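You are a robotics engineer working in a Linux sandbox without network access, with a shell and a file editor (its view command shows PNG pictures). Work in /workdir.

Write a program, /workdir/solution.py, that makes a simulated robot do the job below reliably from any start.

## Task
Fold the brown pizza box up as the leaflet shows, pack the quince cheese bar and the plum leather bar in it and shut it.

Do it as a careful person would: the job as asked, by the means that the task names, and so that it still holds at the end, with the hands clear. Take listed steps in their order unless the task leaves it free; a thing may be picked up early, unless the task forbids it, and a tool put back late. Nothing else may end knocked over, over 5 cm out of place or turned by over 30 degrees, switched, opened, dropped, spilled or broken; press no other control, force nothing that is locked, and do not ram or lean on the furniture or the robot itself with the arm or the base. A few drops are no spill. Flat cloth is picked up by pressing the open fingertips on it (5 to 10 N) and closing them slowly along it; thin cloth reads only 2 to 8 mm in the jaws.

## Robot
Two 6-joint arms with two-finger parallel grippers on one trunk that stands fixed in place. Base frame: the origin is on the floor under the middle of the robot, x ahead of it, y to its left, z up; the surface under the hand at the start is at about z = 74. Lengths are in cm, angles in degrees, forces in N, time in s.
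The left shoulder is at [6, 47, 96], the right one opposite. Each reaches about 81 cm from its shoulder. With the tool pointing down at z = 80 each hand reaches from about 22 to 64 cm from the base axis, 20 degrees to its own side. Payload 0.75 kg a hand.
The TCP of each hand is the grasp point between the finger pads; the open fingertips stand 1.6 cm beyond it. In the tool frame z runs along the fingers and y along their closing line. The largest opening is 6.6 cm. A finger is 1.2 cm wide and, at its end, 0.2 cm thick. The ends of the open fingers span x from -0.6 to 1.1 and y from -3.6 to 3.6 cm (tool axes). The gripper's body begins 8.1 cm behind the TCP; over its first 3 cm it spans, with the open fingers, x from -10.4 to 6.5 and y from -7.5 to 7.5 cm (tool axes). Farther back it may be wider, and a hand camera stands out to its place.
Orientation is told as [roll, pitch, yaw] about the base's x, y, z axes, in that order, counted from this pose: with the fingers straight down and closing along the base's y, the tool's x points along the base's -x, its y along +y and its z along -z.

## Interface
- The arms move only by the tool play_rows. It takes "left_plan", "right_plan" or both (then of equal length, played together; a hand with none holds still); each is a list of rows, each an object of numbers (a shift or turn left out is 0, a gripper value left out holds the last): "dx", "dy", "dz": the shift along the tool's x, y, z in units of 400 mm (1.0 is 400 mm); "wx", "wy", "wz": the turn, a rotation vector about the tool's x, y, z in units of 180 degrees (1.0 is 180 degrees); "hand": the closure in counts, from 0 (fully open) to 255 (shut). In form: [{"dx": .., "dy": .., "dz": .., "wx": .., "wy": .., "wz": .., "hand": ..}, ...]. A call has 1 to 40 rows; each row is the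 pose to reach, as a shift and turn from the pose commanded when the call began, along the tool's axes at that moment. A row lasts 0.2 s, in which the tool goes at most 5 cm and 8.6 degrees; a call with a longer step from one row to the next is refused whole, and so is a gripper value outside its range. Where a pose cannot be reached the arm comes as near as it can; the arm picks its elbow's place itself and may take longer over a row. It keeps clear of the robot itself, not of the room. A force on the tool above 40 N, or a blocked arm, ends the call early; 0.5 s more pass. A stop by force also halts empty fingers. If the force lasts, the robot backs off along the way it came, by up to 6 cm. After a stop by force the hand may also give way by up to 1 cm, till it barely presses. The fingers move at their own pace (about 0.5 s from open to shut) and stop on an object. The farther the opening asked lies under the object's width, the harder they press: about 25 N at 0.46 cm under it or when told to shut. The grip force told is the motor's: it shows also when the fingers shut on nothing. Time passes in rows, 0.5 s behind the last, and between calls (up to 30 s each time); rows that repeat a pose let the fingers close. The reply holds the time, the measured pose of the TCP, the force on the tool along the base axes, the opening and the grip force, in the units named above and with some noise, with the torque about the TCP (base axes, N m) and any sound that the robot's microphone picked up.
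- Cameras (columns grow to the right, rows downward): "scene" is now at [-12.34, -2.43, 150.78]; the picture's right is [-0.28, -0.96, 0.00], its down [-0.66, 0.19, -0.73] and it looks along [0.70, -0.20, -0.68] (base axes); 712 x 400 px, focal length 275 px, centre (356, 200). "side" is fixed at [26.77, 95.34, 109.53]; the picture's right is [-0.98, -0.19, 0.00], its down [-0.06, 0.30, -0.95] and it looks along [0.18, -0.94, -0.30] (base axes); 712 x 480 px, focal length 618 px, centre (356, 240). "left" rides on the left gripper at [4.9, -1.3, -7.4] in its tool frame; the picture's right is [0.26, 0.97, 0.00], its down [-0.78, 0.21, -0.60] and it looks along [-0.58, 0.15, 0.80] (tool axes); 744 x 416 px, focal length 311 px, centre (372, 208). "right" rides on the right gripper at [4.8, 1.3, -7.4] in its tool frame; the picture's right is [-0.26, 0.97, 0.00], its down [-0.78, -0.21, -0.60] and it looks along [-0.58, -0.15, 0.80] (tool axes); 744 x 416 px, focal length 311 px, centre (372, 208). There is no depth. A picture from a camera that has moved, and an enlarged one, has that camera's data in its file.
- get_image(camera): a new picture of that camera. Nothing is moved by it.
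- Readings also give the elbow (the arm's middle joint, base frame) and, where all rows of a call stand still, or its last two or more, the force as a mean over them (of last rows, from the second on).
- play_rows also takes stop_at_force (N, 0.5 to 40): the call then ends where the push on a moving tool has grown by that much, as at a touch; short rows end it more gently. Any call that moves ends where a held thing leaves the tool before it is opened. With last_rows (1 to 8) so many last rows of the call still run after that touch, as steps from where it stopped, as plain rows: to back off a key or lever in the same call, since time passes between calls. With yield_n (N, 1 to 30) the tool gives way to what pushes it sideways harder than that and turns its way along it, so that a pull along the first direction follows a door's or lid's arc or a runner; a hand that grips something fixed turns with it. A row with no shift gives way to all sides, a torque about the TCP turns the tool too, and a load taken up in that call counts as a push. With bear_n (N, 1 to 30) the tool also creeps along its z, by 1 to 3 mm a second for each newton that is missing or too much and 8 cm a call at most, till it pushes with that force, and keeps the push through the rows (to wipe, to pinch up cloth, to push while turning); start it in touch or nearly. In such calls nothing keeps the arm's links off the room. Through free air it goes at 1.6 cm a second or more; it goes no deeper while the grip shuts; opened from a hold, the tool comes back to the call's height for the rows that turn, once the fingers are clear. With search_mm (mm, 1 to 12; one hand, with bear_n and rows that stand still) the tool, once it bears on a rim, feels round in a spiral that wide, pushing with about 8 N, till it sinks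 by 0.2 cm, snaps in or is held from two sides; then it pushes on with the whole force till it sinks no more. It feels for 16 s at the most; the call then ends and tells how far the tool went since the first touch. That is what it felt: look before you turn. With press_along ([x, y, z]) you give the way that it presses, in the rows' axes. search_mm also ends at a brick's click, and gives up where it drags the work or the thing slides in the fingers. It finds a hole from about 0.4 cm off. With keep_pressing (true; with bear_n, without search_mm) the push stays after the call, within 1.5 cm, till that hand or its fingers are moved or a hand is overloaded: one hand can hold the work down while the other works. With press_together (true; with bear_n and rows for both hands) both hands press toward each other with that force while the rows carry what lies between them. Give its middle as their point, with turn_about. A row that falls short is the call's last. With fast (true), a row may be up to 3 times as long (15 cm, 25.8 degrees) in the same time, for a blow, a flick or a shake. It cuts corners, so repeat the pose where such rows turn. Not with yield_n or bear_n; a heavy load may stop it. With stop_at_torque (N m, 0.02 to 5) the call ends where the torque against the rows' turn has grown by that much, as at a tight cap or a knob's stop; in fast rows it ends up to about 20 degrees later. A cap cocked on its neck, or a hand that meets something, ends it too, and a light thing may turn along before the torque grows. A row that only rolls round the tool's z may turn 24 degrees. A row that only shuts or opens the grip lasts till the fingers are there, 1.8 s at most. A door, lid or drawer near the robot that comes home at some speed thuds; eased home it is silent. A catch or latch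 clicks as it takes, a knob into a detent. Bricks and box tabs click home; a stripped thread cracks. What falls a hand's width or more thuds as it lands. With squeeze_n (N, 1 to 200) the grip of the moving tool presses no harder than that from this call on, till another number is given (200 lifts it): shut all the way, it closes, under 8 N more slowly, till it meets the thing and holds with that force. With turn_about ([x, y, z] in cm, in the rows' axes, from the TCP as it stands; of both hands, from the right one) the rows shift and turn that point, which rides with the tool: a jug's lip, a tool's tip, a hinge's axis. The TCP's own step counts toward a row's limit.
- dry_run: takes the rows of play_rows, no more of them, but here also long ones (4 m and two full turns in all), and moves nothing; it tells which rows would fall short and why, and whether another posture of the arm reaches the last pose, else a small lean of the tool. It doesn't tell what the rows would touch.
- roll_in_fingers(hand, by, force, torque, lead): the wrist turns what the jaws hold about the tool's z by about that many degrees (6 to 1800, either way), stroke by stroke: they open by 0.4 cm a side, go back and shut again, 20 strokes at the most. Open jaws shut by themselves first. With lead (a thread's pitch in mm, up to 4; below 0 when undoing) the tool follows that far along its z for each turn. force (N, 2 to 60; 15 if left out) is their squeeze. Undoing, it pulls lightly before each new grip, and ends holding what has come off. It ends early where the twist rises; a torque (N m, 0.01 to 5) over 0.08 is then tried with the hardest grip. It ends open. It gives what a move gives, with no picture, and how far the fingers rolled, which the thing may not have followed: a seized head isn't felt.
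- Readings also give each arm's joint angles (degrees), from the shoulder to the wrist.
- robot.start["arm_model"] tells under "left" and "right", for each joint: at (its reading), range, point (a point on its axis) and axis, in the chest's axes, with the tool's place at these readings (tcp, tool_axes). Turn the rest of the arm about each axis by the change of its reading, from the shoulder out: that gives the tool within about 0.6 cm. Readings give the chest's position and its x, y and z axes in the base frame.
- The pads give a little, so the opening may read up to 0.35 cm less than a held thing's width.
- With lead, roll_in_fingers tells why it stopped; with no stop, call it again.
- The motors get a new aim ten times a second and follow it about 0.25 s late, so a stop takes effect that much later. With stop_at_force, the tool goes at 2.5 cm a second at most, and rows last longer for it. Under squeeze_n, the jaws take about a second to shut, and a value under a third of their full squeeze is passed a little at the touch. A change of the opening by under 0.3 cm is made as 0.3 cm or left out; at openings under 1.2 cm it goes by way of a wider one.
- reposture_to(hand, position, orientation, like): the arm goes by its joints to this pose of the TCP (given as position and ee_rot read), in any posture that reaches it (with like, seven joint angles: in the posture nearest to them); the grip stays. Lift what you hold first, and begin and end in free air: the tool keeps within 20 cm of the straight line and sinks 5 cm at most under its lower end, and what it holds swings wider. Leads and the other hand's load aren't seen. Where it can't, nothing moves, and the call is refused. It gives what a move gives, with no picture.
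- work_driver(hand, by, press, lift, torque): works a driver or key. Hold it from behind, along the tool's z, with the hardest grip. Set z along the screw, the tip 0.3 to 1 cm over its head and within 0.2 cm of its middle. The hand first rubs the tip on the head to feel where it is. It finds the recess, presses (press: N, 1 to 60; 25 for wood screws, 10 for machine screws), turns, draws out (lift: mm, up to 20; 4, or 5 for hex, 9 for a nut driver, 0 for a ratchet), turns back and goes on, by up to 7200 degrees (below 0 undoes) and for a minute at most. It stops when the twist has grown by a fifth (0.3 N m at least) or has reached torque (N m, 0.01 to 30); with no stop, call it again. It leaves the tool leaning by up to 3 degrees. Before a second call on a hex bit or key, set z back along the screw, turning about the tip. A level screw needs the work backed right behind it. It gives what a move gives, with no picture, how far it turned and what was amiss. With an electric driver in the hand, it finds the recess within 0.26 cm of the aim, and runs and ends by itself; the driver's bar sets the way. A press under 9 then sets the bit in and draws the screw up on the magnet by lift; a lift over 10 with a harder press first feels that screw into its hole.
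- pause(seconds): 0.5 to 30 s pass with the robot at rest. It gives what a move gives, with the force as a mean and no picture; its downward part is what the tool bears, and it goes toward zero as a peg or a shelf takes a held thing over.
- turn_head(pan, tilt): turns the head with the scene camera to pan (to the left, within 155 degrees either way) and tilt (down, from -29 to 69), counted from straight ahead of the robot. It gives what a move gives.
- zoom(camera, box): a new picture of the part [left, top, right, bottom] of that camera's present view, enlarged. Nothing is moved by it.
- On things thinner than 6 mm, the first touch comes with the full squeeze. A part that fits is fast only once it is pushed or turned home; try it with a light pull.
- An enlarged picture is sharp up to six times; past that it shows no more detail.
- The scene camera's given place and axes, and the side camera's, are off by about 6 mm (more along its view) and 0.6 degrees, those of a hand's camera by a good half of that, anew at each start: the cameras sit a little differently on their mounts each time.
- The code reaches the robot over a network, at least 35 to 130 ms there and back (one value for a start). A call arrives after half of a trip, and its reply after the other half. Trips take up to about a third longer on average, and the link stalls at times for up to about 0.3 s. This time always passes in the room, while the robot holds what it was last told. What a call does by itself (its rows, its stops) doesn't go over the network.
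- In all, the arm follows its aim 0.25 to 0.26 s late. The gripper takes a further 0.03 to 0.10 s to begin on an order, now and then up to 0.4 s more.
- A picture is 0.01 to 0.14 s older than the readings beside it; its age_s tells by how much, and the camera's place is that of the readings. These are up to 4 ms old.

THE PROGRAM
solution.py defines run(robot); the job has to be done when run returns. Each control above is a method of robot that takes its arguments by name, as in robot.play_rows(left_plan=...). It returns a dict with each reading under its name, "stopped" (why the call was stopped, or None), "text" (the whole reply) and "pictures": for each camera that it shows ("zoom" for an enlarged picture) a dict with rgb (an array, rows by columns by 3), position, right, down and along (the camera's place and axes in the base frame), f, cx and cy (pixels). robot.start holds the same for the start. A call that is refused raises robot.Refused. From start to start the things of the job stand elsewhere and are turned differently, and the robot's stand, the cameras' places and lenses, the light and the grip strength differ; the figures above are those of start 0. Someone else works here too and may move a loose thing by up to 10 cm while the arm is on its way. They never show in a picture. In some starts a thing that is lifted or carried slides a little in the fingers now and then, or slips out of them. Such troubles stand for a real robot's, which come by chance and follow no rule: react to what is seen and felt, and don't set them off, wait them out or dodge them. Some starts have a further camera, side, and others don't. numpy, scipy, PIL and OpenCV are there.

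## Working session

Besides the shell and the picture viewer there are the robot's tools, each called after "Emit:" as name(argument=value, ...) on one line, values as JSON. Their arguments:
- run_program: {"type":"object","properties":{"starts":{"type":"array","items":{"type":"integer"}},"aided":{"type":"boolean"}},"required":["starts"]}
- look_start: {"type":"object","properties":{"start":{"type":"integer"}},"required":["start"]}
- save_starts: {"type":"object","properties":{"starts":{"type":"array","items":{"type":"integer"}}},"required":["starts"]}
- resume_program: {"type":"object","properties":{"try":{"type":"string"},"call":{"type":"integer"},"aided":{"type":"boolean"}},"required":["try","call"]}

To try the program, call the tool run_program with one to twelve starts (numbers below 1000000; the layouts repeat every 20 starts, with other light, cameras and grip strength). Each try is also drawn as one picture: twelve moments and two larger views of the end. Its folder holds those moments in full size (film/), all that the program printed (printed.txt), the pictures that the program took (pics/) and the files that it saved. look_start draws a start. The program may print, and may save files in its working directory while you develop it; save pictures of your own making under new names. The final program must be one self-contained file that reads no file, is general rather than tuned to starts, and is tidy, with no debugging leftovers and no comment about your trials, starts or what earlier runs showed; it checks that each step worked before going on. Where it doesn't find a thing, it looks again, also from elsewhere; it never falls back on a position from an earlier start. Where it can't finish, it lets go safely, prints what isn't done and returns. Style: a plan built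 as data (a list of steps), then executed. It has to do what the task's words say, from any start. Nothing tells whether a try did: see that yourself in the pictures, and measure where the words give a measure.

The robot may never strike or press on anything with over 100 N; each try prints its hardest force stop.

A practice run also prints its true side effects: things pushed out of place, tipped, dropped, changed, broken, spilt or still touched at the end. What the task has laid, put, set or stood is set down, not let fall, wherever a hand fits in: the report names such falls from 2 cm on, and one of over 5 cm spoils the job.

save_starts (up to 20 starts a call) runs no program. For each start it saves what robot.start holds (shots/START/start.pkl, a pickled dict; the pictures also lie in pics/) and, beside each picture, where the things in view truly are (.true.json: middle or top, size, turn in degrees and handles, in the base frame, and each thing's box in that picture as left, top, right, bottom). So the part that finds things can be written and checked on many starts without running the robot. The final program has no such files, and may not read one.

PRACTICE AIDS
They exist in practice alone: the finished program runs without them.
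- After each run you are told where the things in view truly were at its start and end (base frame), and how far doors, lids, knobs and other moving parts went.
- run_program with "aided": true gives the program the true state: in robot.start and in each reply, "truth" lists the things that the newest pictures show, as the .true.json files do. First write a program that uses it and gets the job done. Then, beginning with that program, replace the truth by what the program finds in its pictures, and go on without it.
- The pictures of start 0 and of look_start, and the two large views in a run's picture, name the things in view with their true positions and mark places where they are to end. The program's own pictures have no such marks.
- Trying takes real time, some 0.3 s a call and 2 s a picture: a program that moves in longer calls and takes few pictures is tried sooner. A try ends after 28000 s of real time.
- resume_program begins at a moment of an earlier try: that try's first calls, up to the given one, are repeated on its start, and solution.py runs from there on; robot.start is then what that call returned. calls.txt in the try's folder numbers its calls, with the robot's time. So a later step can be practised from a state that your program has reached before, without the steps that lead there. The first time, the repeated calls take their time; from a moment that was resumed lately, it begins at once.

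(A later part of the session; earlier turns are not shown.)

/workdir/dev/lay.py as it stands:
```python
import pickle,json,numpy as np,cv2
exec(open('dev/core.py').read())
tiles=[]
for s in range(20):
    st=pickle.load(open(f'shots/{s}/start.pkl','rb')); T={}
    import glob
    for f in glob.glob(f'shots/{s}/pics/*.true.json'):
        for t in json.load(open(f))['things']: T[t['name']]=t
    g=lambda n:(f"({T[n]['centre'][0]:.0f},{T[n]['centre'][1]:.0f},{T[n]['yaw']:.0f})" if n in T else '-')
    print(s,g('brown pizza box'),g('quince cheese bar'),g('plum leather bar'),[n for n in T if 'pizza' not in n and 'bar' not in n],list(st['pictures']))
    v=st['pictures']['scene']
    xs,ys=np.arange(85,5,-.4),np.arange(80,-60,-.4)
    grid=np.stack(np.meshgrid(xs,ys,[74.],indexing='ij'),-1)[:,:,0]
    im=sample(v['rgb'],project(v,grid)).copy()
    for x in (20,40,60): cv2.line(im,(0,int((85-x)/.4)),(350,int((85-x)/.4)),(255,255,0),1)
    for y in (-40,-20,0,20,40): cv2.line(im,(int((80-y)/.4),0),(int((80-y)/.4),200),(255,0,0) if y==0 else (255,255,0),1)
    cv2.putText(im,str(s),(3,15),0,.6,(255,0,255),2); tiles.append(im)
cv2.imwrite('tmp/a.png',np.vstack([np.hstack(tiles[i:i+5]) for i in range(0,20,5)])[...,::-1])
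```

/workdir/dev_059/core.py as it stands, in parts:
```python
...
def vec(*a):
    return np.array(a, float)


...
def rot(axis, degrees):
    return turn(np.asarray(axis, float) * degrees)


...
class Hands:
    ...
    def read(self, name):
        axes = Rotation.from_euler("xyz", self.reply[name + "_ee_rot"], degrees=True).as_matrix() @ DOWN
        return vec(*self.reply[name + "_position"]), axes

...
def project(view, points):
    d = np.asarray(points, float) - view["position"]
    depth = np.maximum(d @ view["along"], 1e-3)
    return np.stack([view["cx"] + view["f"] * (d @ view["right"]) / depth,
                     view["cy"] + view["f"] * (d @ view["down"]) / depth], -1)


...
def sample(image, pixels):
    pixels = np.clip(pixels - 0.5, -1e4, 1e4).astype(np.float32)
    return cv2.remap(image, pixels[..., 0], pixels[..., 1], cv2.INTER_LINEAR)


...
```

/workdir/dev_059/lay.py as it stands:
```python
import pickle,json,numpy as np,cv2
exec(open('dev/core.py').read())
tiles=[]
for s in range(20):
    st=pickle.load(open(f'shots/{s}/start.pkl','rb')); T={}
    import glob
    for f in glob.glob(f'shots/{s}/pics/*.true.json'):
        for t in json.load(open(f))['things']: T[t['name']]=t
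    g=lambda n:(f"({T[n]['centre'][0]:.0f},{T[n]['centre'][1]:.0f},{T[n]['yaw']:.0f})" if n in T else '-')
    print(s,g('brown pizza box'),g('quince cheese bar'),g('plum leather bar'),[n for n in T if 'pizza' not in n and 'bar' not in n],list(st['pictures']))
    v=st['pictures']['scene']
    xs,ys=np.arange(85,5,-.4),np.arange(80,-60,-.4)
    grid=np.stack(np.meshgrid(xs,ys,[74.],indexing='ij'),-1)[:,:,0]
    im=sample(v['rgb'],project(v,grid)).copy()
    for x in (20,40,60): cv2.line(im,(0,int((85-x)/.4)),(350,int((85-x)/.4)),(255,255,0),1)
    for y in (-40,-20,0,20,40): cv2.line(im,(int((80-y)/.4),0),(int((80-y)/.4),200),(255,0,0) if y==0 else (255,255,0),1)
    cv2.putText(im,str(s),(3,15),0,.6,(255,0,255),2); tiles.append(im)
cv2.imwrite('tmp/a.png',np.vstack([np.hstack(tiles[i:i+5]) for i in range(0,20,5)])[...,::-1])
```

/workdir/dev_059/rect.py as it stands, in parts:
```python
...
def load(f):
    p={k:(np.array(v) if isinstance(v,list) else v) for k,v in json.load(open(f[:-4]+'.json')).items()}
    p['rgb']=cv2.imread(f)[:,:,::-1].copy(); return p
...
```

View /workdir/tmp/m.png

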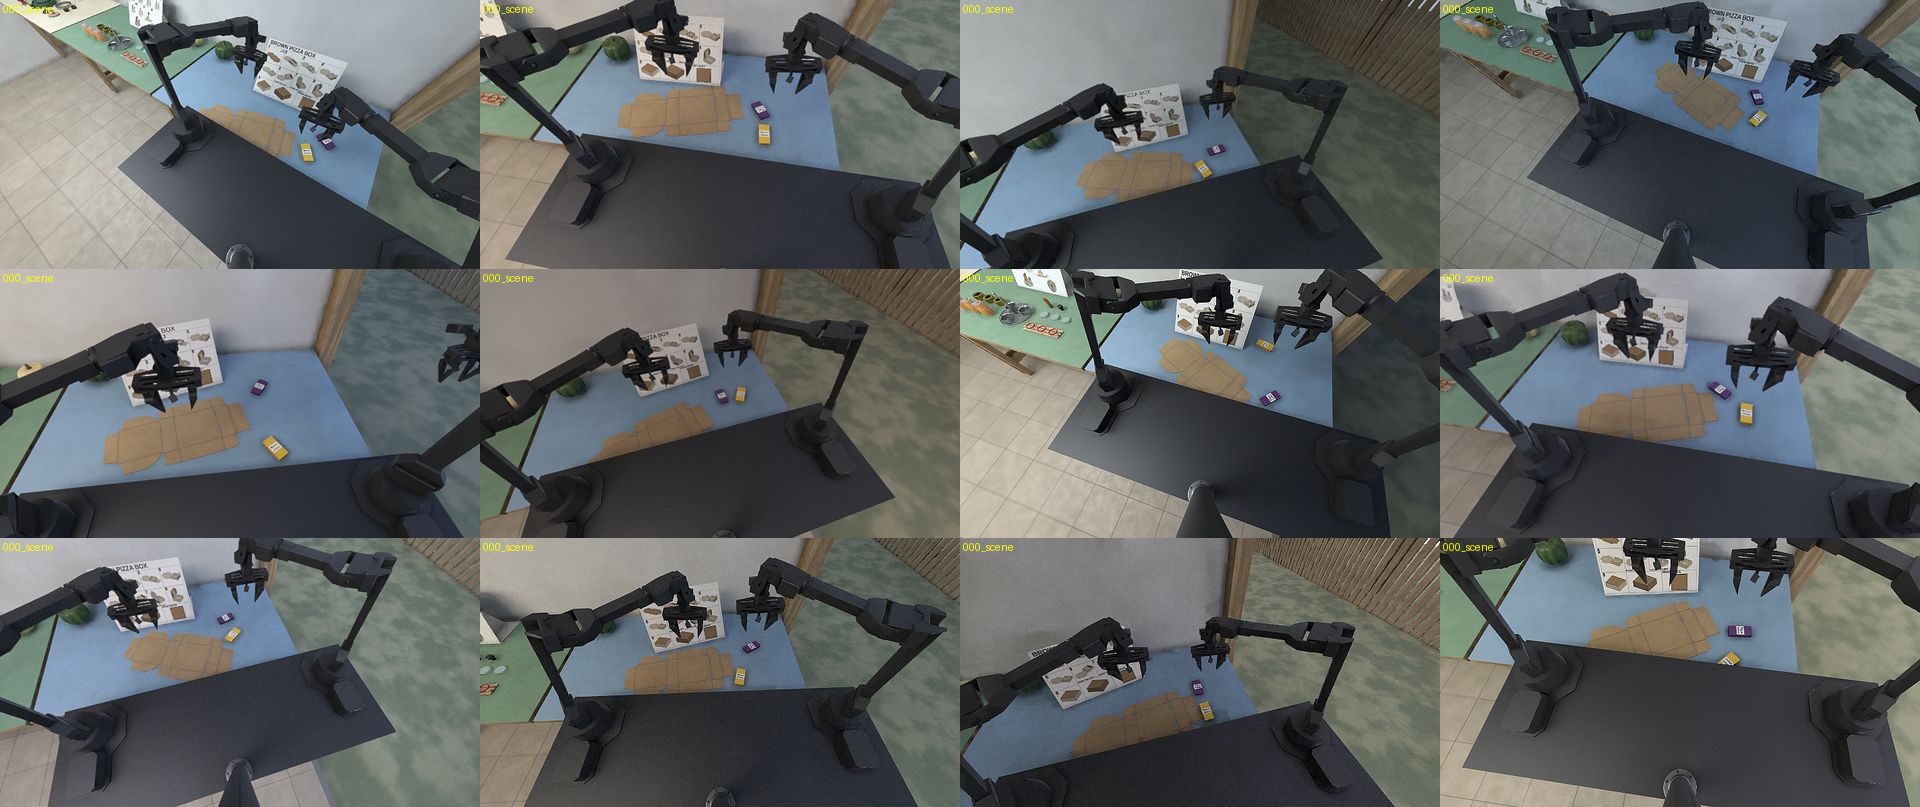

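```bash
cd /workdir; python3 dev/lay.py | cut -c1-75; python3 - <<'E'
import pickle,numpy as np
for s in range(20):
    v=pickle.load(open(f'/workdir/shots/{s}/start.pkl','rb'))['pictures']['scene']; print(s,np.round(v['position']),round(v['f']),v['rgb'].shape[:2],end=' | ')
E
```

```text
0 (42,10,-10) (37,-24,-64) (63,-18,-99) [] ['scene', 'right', 'left', 'side
1 (28,24,15) (33,-4,-55) (45,-9,150) [] ['scene', 'right', 'left', 'side']
2 (44,22,16) (34,-10,-86) (47,-7,124) [] ['scene', 'right', 'left', 'side']
3 (32,10,-17) (28,-15,-73) (37,-25,-176) [] ['scene', 'right', 'left', 'sid
4 (44,8,-14) (51,-26,36) (62,-9,165) [] ['scene', 'right', 'left', 'side']
5 (45,9,-21) (42,-20,64) (56,-17,120) [] ['scene', 'right', 'left', 'side']
6 (43,10,11) (29,-19,-59) (62,-19,-124) [] ['scene', 'right', 'left', 'side
7 (40,-1,-13) (23,-22,150) (46,-25,-68) [] ['scene', 'right', 'left', 'side
8 (27,14,16) (39,-28,62) (41,-17,-83) [] ['scene', 'right', 'left', 'side']
9 (30,10,-27) (62,-13,-15) (29,-20,46) [] ['scene', 'right', 'left', 'side'
10 (32,11,-7) (26,-19,66) (57,-11,22) [] ['scene', 'right', 'left', 'side']
11 (37,17,18) (41,-16,-92) (52,-4,145) [] ['scene', 'right', 'left', 'side'
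12 (36,10,-25) (43,-14,40) (56,-13,14) [] ['scene', 'right', 'left', 'side'
13 (46,1,-4) (32,-22,4) (55,-31,13) [] ['scene', 'right', 'left', 'side']
14 (39,14,30) (36,-14,-106) (52,-22,103) [] ['scene', 'right', 'left', 'sid
15 (36,12,7) (30,-12,-104) (50,-21,31) [] ['scene', 'right', 'left', 'side'
16 (32,8,18) (58,-11,-58) (41,-18,-20) [] ['scene', 'right', 'left', 'side'
17 (30,8,9) (29,-16,-88) (44,-15,90) [] ['scene', 'right', 'left', 'side']
18 (33,13,30) (23,-12,47) (38,-17,-174) [] ['scene', 'right', 'left', 'side
19 (38,14,21) (34,-15,27) (52,-11,68) [] ['scene', 'right', 'left', 'side']
0 [-12.  -2. 151.] 275 (400, 712) | 1 [-15.   4. 149.] 243 (400, 712) | 2 [-13.   1. 148.] 303 (400, 712) | 3 [-13.  -2. 150.] 246 (400, 712) | 4 [-13.   1. 150.] 291 (400, 712) | 5 [-15.   2. 148.] 249 (400, 712) | 6 [-13.  -1. 150.] 333 (400, 712) | 7 [-13.  -2. 149.] 249 (400, 712) | 8 [-13.  -2. 149.] 245 (400, 712) | 9 [-15.   2. 148.] 242 (400, 712) | 10 [-14.  -2. 148.] 241 (400, 712) | 11 [-13.   1. 149.] 325 (400, 712) | 12 [-15.  -2. 148.] 242 (400, 712) | 13 [-13.  -0. 149.] 272 (400, 712) | 14 [-14.  -1. 148.] 295 (400, 712) | 15 [-13.  -0. 149.] 246 (400, 712) | 16 [-14.   2. 149.] 322 (400, 712) | 17 [-13.  -2. 150.] 256 (400, 712) | 18 [-15.   1. 148.] 309 (400, 712) | 19 [-15.   2. 148.] 240 (400, 712) | 
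```

View /workdir/tmp/a.png

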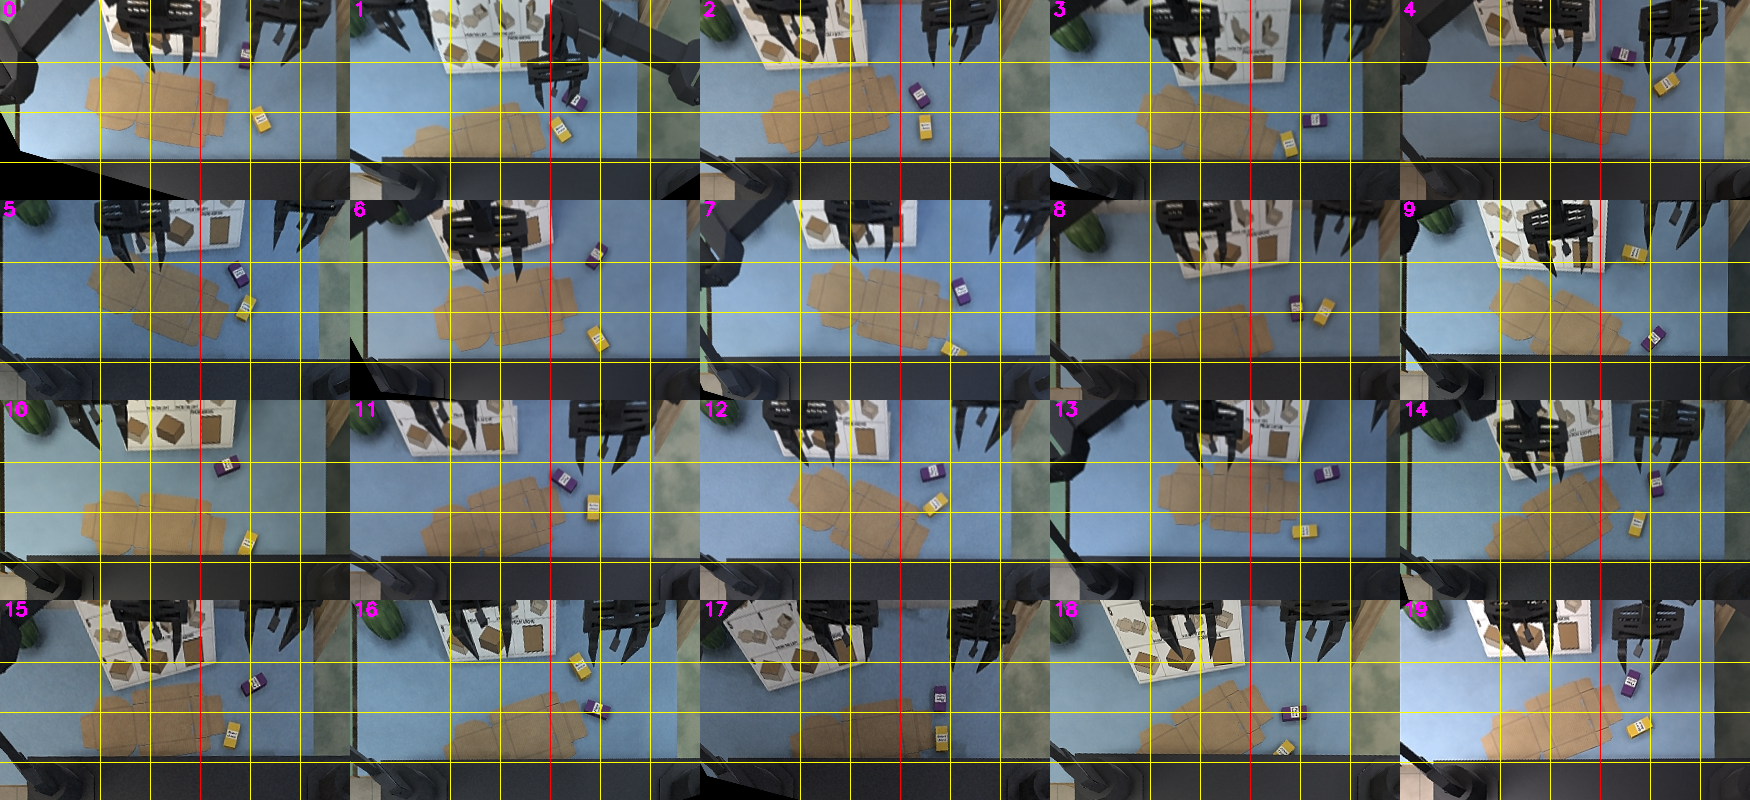

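```bash
cd /workdir; cat > tmp/t.py <<'E'
import pickle,json,glob
exec(open('/workdir/dev/core.py').read())
np.set_printoptions(precision=2,suppress=True,linewidth=200)
for s in range(0,20,2):
    st=pickle.load(open(f'shots/{s}/start.pkl','rb')); v=st['pictures']['scene']
    T={t['name']:t for t in json.load(open(glob.glob(f'shots/{s}/pics/*scene*.true.json')[0]))['things']}
    out=[]
    for n in ('quince cheese bar','plum leather bar'):
        if n not in T: continue
        t=T[n]; c=vec(*t['centre'])+Z*.8; d=rot(Z,t['yaw']+90)@X
        px=sample(v['rgb'],project(v,np.array([[c+d*3.6,c-d*3.6,c+d*3.2]])))[0].astype(float); out.append(np.median(px,0).astype(int))
    c=vec(*T['brown pizza box']['centre'])
    out.append(sample(v['rgb'],project(v,np.array([[c+X*2]])))[0,0]); out.append(sample(v['rgb'],project(v,np.array([[vec(32,-32,74)]])))[0,0])
    print(s,*out,T['plum leather bar']['size'] if 'plum leather bar' in T else '',T['quince cheese bar']['size'])
E
python3 tmp/t.py
```

```text
0 [205 168  61] [ 88  81 106] [163 133  98] [116 138 159] [4.6, 9.5, 1.7] [4.6, 9.5, 1.7]
2 [194 162  63] [80 50 97] [151 122  94] [107 130 159] [4.6, 9.5, 1.7] [4.6, 9.5, 1.7]
4 [169 136  51] [68 42 78] [115  93  70] [ 88 104 121] [4.6, 9.5, 1.7] [4.6, 9.5, 1.7]
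6 [191 156  59] [70 46 90] [142 119  94] [103 127 151] [4.6, 9.5, 1.7] [4.6, 9.5, 1.7]
8 [167 135  53] [67 40 76] [118  94  68] [ 85  99 115] [4.6, 9.5, 1.7] [4.6, 9.5, 1.7]
10 [176 146  55] [75 46 81] [153 127  87] [106 128 137] [4.6, 9.5, 1.7] [4.6, 9.5, 1.7]
12 [197 167  75] [ 80  54 105] [149 127 103] [109 136 169] [4.6, 9.5, 1.7] [4.6, 9.5, 1.7]
14 [164 142  73] [81 66 88] [129 110  85] [ 89 114 136] [4.6, 9.5, 1.7] [4.6, 9.5, 1.7]
16 [172 153  61] [ 78  54 105] [134 119  94] [ 96 124 151] [4.6, 9.5, 1.7] [4.6, 9.5, 1.7]
18 [52 52 55] [ 85  54 101] [145 123  92] [116 141 162] [4.6, 9.5, 1.7] [4.6, 9.5, 1.7]
```

```bash
cd /workdir; ls; ls dev; wc -l dev/*.py
```

```text
__pycache__
dev
dev_059
pics
runs
shots
solution.py
start0
tmp
aid.py
an1.py
an2.py
an3.py
an4.py
an5.py
an6.py
an7.py
an8.py
core.py
dbg.py
draw.py
e1.py
e2.py
e3.py
e4.py
e5.py
ev.py
guard.py
guard2.py
job.py
kin.py
lay.py
lib0.py
mk.sh
mock.py
mont.py
rect.py
vis0.py
x1.py
x2.py
x3.py
x4.py
x5.py
x6.py
x7.py
y1.py
y2.py
y3.py
    27 dev/aid.py
    17 dev/an1.py
    26 dev/an2.py
    39 dev/an3.py
    56 dev/an4.py
    15 dev/an5.py
     7 dev/an6.py
    21 dev/an7.py
    16 dev/an8.py
   583 dev/core.py
    54 dev/dbg.py
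    10 dev/draw.py
    23 dev/e1.py
    12 dev/e2.py
    16 dev/e3.py
    27 dev/e4.py
    20 dev/e5.py
    15 dev/ev.py
    35 dev/guard.py
    15 dev/guard2.py
   511 dev/job.py
    24 dev/kin.py
    18 dev/lay.py
   124 dev/lib0.py
    60 dev/mock.py
    13 dev/mont.py
    21 dev/rect.py
    43 dev/vis0.py
    34 dev/x1.py
    17 dev/x2.py
    28 dev/x3.py
    19 dev/x4.py
    28 dev/x5.py
    25 dev/x6.py
    12 dev/x7.py
    20 dev/y1.py
     8 dev/y2.py
     8 dev/y3.py
  2047 total
```

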